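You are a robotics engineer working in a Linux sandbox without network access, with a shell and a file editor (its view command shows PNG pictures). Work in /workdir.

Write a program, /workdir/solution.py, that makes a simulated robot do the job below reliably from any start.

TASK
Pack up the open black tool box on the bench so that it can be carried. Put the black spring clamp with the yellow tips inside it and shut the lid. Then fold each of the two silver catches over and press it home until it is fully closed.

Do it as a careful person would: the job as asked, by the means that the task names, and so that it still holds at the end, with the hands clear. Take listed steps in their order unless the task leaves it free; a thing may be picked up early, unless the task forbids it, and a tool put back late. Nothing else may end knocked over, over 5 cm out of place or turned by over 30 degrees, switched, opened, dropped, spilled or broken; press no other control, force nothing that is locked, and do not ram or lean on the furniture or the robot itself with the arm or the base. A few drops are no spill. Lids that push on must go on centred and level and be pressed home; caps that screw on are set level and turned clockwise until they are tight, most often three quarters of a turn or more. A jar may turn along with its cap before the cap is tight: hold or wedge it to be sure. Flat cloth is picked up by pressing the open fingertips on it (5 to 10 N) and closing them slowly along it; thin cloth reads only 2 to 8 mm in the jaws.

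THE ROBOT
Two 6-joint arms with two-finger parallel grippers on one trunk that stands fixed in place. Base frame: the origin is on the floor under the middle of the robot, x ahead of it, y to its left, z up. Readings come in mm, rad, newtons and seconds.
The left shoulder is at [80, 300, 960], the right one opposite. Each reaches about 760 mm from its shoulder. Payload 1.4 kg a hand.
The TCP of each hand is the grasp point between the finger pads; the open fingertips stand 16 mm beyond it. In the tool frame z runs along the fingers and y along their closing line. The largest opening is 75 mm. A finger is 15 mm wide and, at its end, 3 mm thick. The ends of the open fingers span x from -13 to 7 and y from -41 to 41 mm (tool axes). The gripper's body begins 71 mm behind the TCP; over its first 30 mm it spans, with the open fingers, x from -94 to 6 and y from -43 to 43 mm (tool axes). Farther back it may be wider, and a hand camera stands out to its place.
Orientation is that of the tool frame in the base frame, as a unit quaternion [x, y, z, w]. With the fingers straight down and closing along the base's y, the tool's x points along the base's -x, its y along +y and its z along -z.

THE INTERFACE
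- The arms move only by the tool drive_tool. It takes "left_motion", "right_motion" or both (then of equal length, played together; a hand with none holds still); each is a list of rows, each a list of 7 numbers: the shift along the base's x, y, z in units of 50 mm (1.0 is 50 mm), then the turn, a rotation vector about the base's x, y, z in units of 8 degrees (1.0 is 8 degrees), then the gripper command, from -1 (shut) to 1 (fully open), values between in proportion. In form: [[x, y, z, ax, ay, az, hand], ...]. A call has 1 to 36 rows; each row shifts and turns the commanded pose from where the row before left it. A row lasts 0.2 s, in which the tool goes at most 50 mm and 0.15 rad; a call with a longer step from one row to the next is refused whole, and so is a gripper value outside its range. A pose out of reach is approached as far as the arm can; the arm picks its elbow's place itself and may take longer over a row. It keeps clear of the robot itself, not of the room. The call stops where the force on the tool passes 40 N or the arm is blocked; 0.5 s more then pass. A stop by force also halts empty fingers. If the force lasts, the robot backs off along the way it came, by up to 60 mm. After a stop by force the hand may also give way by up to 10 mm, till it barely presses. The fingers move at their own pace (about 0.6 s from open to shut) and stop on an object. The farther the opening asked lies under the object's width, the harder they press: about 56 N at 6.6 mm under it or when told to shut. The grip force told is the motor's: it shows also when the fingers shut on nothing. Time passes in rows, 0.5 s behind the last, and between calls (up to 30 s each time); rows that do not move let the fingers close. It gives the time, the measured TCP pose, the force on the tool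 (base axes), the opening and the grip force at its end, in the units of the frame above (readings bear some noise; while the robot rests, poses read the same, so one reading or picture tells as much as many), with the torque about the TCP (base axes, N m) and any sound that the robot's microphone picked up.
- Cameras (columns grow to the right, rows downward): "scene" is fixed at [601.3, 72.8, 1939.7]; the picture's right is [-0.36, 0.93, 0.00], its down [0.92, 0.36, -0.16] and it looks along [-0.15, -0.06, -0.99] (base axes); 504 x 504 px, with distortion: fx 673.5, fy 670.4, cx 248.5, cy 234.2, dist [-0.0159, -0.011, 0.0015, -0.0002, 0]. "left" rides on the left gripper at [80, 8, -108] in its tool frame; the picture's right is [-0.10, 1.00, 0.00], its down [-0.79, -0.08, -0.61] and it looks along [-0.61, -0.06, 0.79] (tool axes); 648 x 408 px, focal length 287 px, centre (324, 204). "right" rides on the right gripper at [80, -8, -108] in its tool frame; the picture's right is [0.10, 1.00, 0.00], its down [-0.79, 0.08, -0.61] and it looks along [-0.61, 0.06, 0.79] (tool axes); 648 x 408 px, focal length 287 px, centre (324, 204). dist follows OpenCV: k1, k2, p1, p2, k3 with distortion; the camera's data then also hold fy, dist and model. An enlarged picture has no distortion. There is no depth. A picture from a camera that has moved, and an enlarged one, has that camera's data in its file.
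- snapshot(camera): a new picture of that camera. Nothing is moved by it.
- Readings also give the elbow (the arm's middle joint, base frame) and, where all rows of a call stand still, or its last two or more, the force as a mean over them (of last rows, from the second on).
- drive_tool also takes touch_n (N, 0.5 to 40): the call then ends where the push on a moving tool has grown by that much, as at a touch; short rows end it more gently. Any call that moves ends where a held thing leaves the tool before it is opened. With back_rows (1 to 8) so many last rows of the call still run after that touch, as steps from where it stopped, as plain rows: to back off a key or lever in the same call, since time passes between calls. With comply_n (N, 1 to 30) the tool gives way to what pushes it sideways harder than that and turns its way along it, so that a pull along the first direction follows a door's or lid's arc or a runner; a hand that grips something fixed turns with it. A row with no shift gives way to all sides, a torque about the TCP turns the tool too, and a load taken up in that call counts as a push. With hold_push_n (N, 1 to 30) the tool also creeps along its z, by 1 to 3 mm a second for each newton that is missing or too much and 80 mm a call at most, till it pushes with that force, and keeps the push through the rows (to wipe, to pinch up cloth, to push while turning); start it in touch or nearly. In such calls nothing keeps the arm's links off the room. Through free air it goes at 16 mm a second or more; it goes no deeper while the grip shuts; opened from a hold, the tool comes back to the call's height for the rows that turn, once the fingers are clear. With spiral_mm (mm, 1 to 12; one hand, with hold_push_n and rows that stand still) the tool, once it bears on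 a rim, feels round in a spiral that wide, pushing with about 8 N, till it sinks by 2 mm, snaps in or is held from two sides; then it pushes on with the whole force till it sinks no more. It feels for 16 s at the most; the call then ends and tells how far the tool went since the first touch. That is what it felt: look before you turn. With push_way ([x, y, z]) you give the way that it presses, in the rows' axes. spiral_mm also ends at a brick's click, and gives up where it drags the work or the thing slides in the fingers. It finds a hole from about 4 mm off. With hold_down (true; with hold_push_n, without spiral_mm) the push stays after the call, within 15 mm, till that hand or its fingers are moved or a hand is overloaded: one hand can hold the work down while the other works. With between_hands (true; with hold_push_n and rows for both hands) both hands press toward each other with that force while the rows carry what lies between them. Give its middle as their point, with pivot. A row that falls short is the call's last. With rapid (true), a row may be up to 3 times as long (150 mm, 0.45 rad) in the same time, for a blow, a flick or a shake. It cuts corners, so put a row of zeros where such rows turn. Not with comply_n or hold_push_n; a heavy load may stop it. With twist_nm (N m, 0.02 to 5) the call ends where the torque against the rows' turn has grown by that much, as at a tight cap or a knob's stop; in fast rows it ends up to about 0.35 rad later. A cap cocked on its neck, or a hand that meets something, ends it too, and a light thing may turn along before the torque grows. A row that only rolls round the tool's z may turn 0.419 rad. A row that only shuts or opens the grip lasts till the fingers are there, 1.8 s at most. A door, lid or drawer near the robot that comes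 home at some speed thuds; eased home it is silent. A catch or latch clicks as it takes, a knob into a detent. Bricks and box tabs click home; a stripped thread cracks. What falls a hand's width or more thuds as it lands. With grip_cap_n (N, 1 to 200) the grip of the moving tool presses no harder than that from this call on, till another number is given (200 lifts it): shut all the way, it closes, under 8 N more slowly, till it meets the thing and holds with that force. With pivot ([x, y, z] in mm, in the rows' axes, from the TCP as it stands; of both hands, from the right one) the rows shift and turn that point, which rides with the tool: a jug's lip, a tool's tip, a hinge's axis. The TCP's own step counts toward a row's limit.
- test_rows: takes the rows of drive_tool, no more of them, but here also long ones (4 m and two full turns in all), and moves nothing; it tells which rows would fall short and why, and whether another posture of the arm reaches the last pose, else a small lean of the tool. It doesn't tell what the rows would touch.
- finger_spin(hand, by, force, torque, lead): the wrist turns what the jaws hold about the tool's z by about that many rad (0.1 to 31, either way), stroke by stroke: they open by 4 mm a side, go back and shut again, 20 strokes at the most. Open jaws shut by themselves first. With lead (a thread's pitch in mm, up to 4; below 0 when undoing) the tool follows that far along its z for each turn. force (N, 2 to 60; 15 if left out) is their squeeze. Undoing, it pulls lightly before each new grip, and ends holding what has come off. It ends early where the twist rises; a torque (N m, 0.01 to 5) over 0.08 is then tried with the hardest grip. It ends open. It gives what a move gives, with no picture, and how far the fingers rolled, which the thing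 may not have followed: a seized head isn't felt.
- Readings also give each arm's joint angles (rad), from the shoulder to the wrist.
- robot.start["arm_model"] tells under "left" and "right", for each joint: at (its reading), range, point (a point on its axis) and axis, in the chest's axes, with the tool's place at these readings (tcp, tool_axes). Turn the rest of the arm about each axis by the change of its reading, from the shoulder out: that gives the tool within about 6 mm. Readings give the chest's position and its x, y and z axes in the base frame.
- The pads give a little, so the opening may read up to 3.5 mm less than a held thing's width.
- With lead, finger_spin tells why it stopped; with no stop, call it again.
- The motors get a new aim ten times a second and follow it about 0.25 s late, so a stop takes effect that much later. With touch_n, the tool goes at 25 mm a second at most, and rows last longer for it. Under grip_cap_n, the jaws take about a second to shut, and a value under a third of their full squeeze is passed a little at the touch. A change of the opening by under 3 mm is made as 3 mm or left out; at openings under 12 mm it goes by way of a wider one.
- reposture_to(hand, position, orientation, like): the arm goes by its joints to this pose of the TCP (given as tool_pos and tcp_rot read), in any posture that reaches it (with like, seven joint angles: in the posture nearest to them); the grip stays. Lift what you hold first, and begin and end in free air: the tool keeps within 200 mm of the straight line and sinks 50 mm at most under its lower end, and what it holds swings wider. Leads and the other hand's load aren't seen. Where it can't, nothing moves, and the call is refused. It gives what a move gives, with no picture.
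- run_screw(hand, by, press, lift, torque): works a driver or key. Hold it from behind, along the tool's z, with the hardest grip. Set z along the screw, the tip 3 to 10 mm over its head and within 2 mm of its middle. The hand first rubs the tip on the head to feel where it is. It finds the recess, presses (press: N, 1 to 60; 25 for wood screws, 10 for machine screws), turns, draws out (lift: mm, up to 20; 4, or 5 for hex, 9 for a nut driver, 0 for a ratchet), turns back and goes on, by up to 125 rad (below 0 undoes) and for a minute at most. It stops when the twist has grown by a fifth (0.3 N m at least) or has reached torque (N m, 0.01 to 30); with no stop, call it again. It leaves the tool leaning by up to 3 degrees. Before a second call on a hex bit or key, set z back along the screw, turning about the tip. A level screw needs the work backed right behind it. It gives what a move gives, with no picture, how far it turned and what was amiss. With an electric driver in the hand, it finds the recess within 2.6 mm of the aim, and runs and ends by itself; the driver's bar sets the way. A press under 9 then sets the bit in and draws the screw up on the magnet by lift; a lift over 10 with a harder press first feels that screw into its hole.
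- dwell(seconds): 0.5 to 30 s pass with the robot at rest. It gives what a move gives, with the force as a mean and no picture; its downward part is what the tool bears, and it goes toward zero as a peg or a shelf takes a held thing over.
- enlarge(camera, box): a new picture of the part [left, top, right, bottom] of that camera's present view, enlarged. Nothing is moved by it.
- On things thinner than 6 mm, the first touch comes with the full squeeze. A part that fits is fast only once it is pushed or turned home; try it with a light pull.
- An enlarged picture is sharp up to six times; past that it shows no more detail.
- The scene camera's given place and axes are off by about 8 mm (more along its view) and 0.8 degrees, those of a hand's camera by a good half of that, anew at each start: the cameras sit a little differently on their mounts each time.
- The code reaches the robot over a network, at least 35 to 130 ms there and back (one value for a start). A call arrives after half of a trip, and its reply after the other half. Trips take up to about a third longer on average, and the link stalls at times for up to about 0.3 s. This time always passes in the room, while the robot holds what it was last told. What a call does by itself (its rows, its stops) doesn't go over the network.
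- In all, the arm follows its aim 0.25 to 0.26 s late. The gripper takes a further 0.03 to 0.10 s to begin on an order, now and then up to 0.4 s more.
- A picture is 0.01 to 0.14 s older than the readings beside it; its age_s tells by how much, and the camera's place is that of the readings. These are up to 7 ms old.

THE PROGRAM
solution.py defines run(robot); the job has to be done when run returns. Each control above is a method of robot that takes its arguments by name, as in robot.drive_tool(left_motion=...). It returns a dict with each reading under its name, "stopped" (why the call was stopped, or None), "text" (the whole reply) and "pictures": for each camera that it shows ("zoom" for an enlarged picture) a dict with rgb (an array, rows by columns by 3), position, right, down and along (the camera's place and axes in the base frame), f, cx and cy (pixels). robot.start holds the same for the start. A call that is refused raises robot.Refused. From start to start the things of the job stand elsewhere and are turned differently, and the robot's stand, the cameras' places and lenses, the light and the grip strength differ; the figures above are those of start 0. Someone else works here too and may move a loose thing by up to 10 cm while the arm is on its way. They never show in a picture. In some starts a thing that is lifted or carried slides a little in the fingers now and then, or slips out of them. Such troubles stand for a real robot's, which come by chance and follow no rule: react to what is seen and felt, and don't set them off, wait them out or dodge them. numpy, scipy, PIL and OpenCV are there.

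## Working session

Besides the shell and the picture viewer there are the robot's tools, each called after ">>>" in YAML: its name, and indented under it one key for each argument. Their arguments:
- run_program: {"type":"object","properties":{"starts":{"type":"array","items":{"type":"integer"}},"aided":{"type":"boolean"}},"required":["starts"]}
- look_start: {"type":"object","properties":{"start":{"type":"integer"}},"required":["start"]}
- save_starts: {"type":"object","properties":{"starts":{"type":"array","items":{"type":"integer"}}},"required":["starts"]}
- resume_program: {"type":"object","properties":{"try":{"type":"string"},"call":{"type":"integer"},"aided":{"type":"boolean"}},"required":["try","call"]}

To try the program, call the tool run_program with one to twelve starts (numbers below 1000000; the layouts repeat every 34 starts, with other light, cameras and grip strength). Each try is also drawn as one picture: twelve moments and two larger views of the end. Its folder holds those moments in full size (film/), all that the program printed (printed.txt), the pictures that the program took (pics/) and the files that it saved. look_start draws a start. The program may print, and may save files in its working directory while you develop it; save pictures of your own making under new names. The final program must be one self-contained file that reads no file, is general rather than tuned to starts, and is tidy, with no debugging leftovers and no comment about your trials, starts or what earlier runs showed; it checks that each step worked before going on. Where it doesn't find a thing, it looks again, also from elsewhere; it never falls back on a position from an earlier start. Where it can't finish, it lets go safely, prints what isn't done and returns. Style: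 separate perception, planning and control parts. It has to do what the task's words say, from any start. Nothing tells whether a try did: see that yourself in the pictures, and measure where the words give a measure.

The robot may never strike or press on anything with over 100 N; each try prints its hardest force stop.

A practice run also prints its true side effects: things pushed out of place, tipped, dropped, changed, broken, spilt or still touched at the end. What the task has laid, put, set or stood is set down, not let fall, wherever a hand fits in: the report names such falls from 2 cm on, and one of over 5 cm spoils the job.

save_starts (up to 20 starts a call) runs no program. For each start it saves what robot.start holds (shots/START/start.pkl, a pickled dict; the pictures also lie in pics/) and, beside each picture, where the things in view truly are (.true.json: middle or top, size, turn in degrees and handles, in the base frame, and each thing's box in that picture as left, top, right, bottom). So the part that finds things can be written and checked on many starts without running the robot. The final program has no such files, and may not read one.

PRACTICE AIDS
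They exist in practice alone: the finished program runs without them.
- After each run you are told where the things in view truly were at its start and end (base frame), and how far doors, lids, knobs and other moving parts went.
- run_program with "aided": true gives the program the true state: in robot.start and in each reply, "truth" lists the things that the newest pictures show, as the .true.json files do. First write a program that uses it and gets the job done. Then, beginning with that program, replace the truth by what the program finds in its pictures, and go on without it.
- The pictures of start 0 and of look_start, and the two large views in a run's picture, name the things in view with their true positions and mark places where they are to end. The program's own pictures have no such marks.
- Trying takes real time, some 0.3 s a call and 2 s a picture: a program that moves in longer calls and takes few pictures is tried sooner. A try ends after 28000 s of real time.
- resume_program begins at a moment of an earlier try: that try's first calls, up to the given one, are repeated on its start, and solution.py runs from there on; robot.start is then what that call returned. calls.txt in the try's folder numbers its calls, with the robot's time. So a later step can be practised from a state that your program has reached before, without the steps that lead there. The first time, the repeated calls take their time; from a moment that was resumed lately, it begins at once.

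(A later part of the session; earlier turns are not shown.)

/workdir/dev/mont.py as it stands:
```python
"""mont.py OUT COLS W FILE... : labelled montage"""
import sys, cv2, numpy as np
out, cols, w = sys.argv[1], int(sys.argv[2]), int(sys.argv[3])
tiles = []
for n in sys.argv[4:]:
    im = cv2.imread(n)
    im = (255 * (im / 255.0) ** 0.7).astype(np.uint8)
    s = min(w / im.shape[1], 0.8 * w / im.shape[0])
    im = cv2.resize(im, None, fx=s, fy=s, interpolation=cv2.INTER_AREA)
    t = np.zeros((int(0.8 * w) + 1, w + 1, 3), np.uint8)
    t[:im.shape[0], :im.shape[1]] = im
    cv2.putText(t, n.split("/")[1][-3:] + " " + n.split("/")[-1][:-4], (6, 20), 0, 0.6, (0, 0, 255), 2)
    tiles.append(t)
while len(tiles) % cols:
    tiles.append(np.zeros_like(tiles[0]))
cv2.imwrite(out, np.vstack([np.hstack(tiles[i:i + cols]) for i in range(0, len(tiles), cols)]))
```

View /workdir/pics/end_043.png

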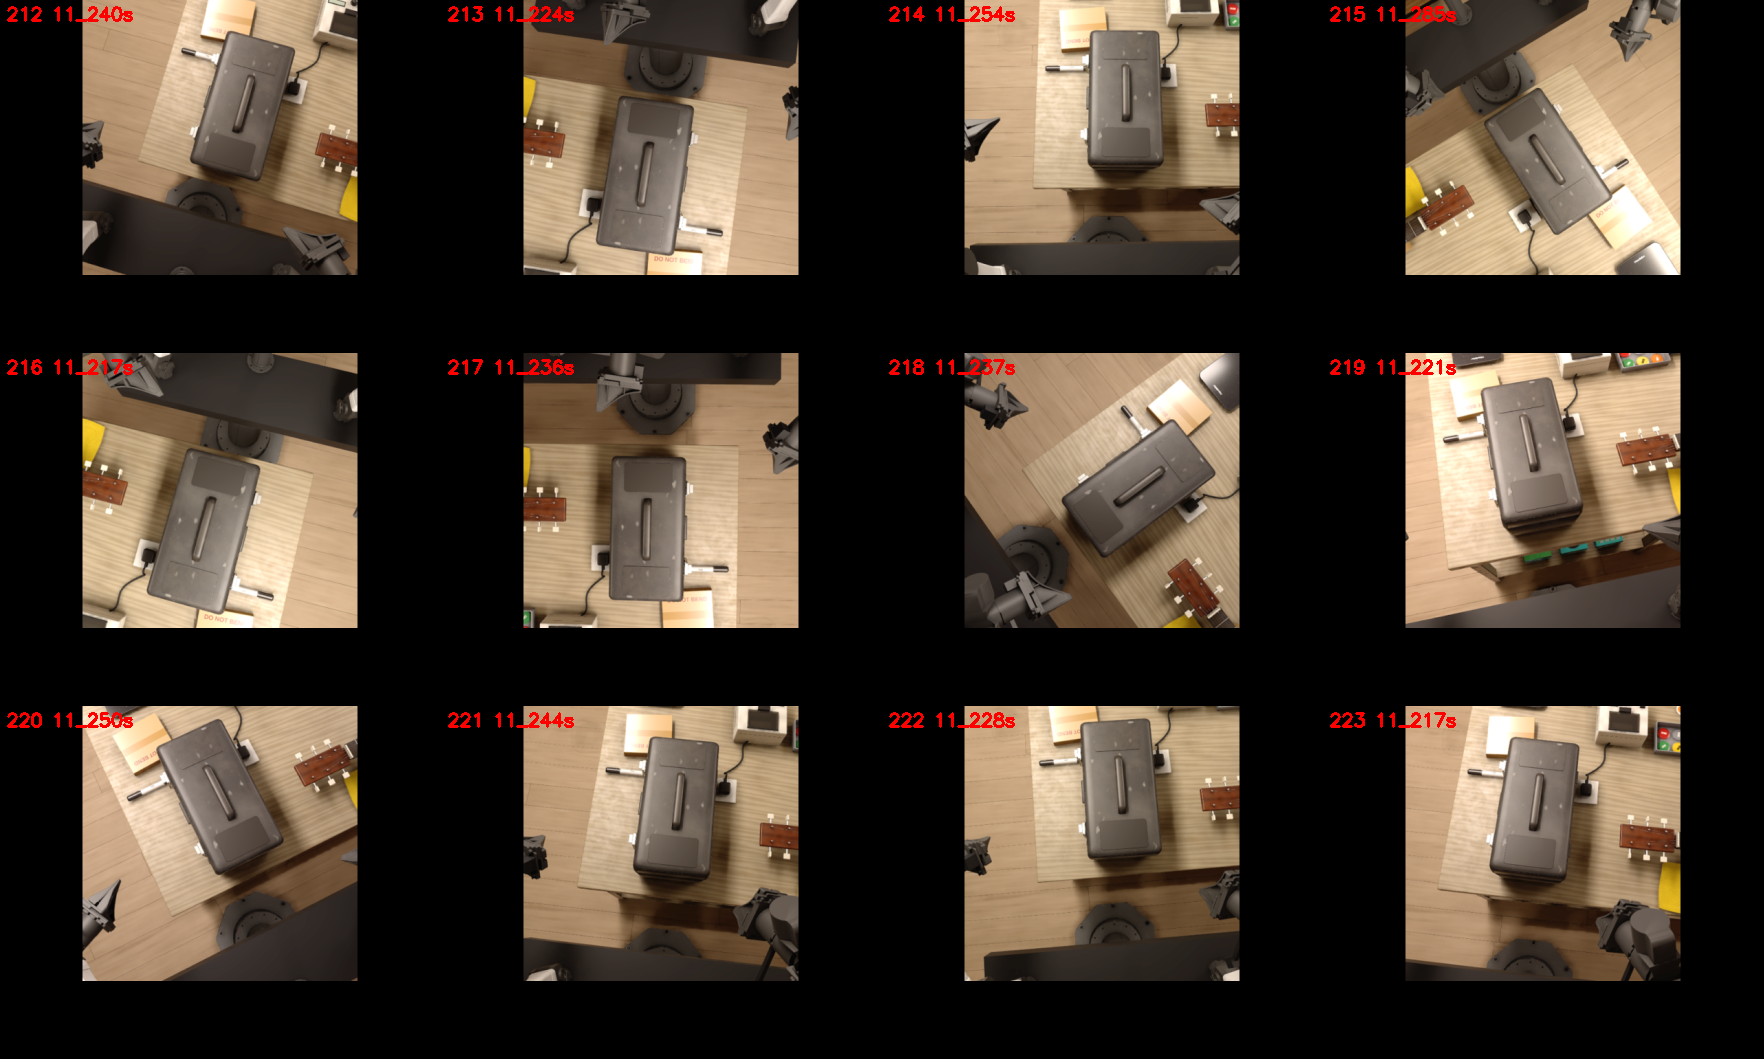

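View /workdir/pics/m214.png

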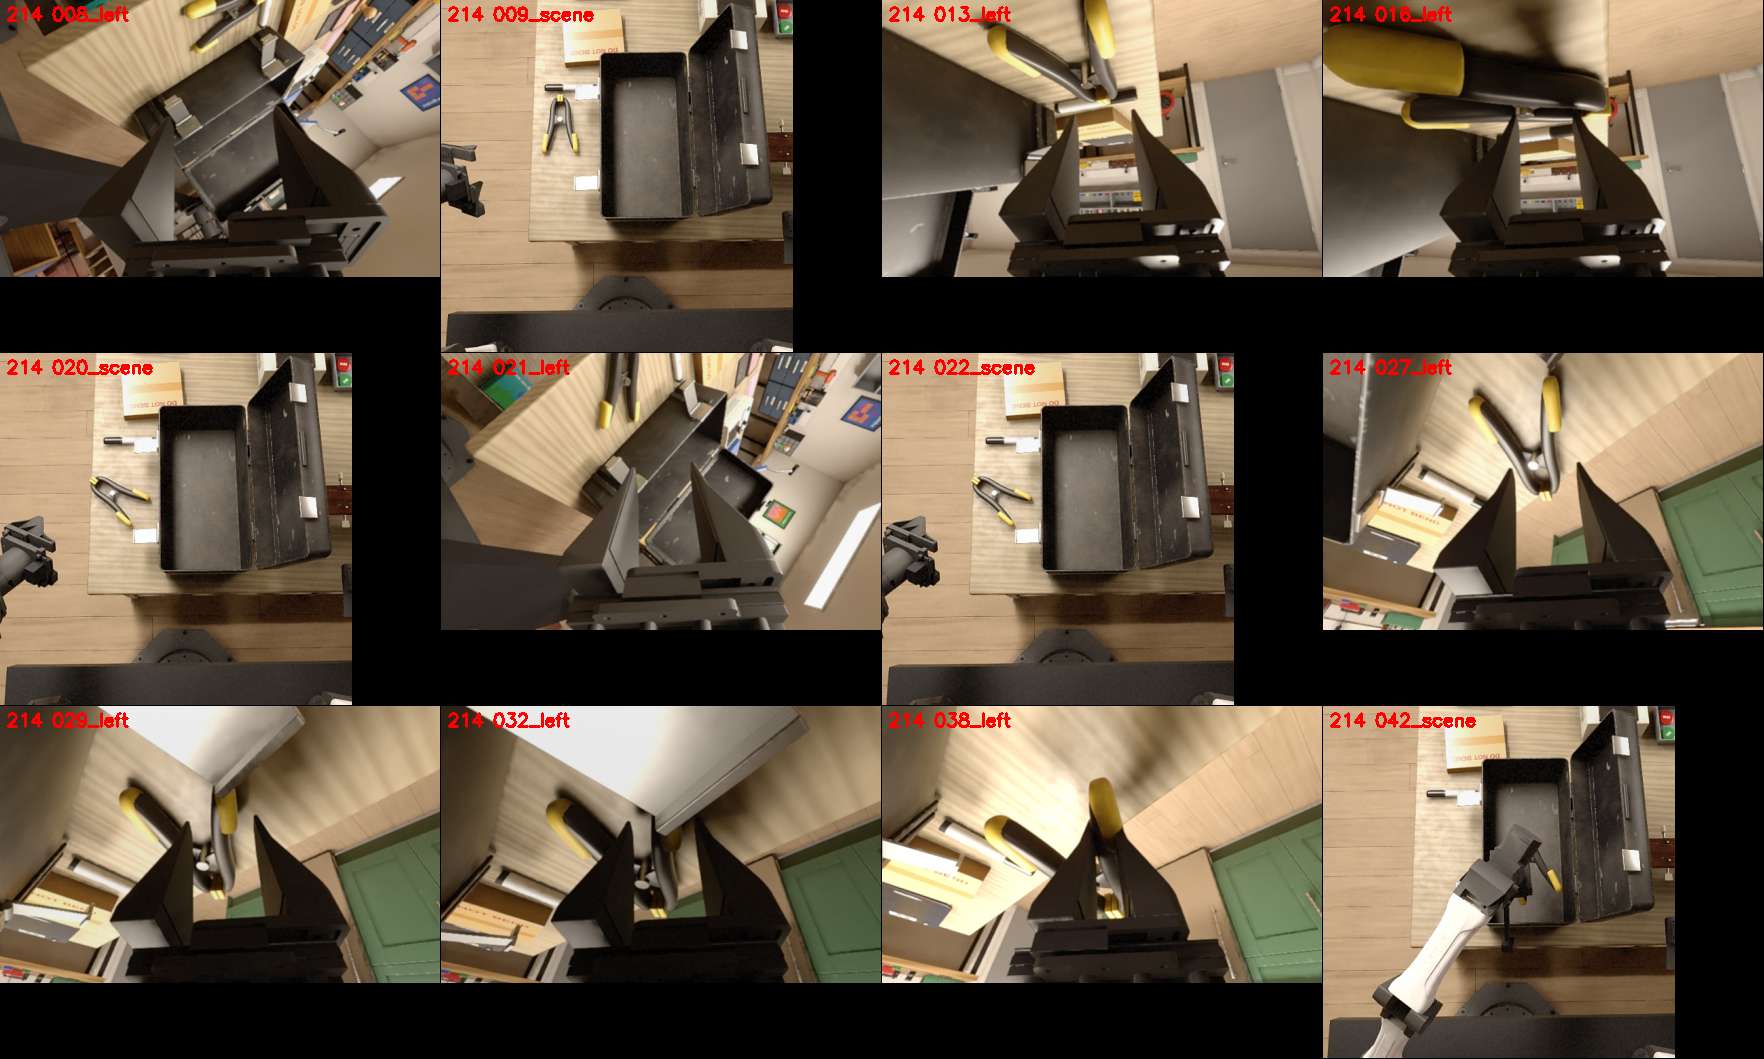

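View /workdir/pics/m215.png

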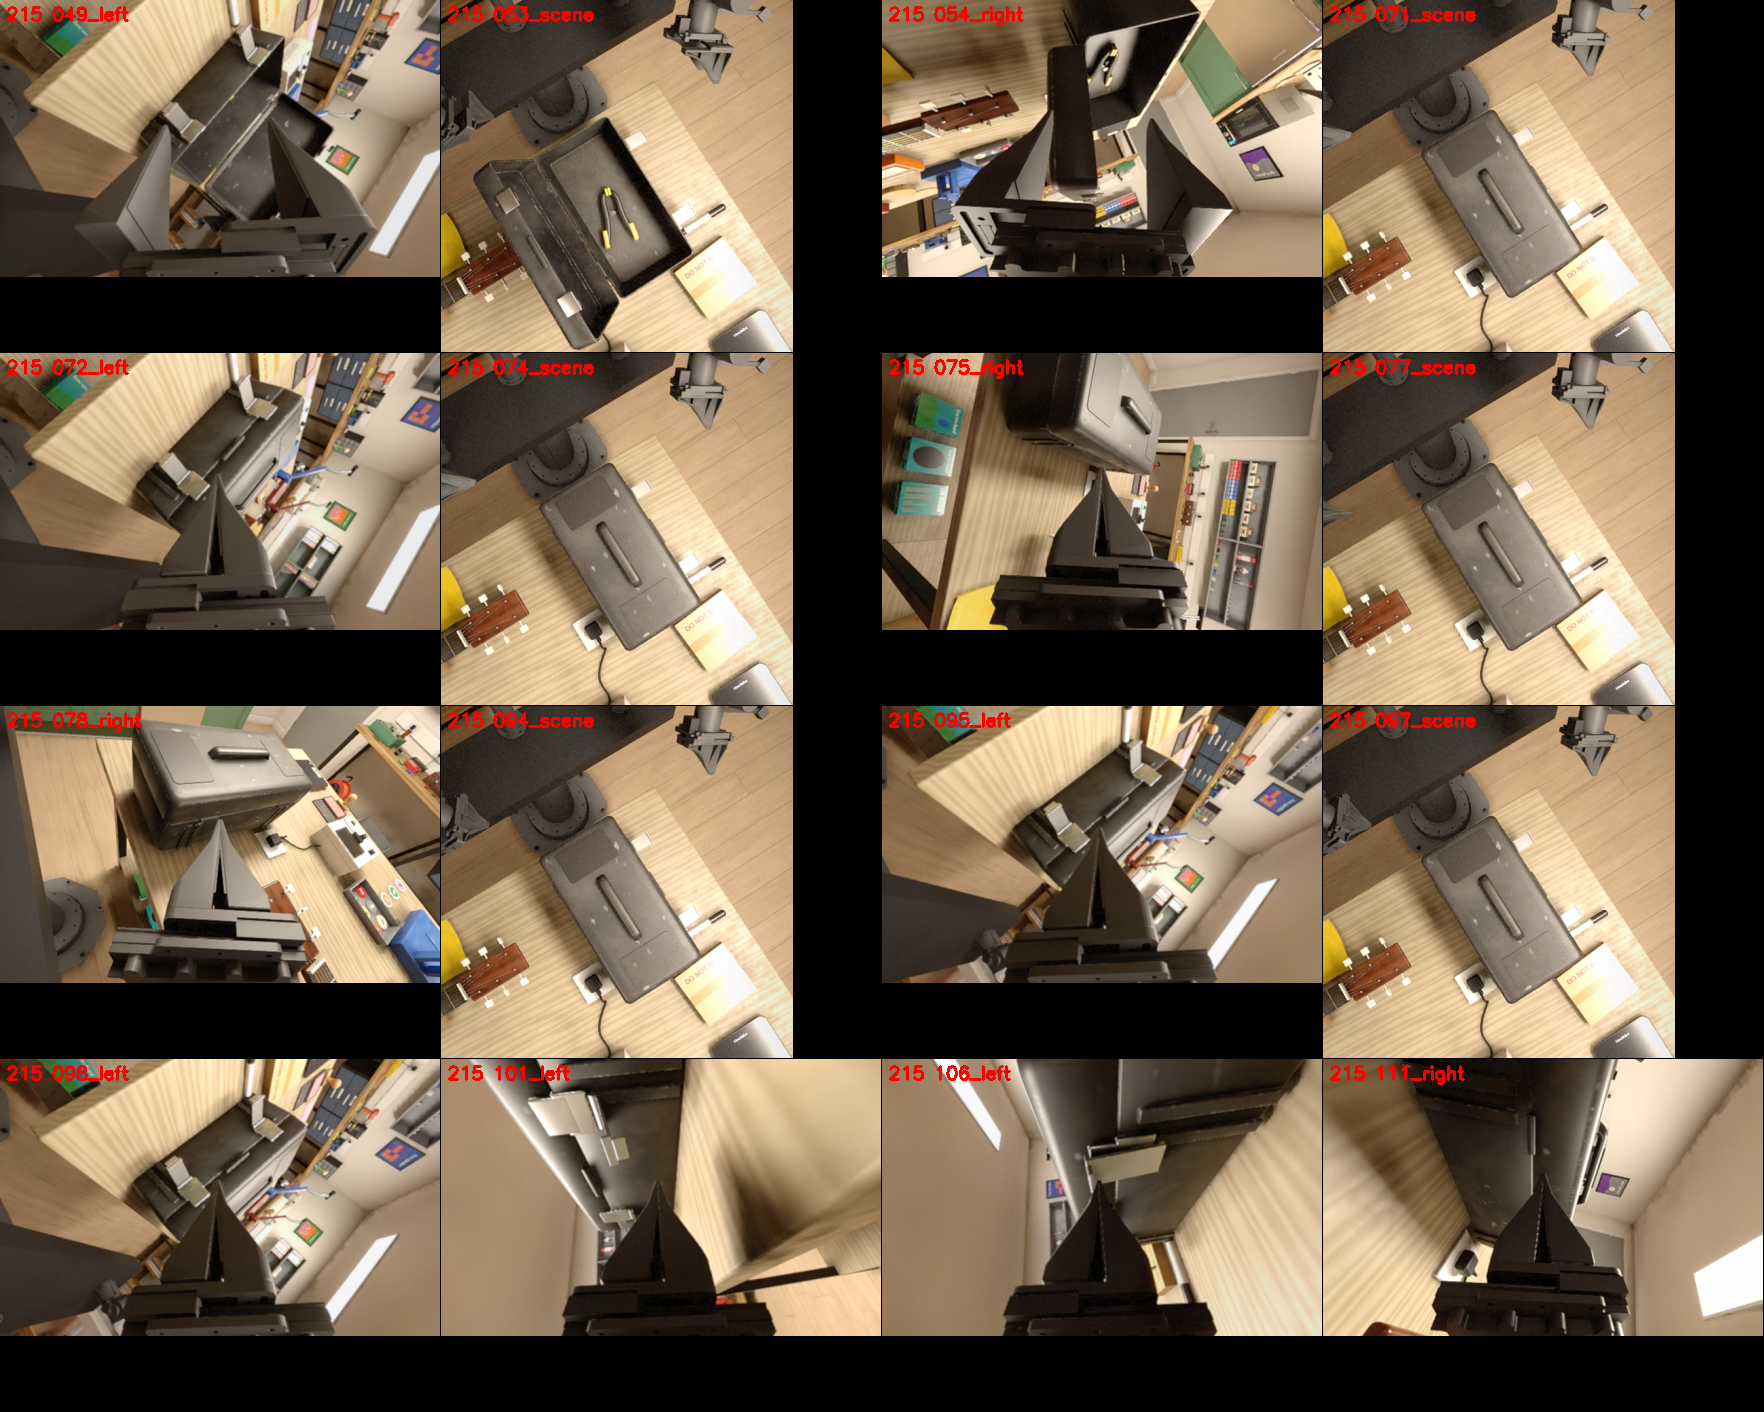

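```bash
cd /workdir && a=runs/043_start221/pics; b=runs/043_start222/pics; python3 dev/mont.py pics/m22x.png 4 440 $a/024_left.png $a/029_scene.png $a/030_left.png $a/033_left.png $b/025_left.png $b/030_left.png $b/033_left.png $b/036_left.png $b/029_scene.png $b/032_scene.png $b/035_scene.png $a/032_scene.png
python3 - <<'EOF'
import numpy as np
s={212:(520,-35,529,-32),213:(570,15,580,17),214:(570,-35,580,-35),215:(570,-35,578,-17),216:(520,-35,528,-32),217:(620,15,631,16),218:(620,-35,632,-33),219:(520,15,531,17),220:(570,-35,579,-33),221:(570,15,579,17),222:(620,-35,631,-33),223:(620,15,631,17)}
print({k:round(float(np.hypot(v[2]-v[0],v[3]-v[1])),1) for k,v in s.items()})
EOF
md5sum solution.py runs/043_start2{12,23}/solution.py
```

```text
{212: 9.5, 213: 10.2, 214: 10.0, 215: 19.7, 216: 8.5, 217: 11.0, 218: 12.2, 219: 11.2, 220: 9.2, 221: 9.2, 222: 11.2, 223: 11.2}
ad03af0e41c55fc6d60ec1be02140a6a  solution.py
ad03af0e41c55fc6d60ec1be02140a6a  runs/043_start212/solution.py
ad03af0e41c55fc6d60ec1be02140a6a  runs/043_start223/solution.py
```

View /workdir/pics/m22x.png

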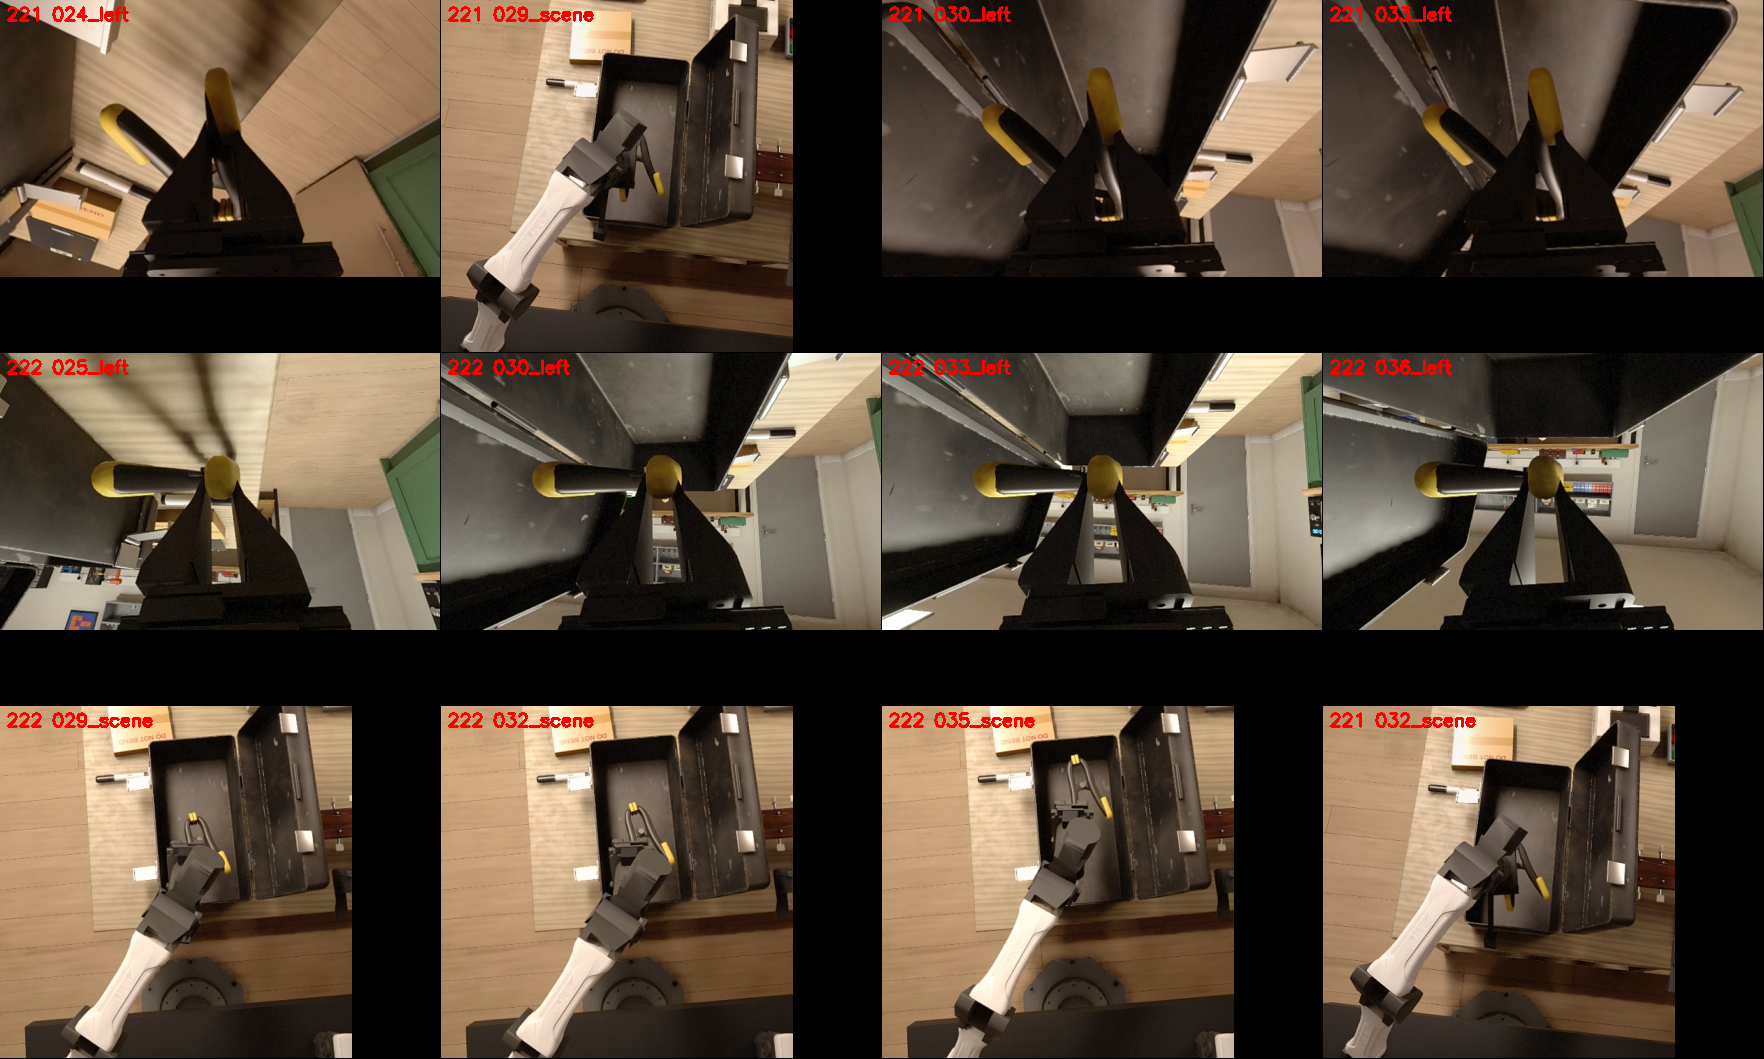

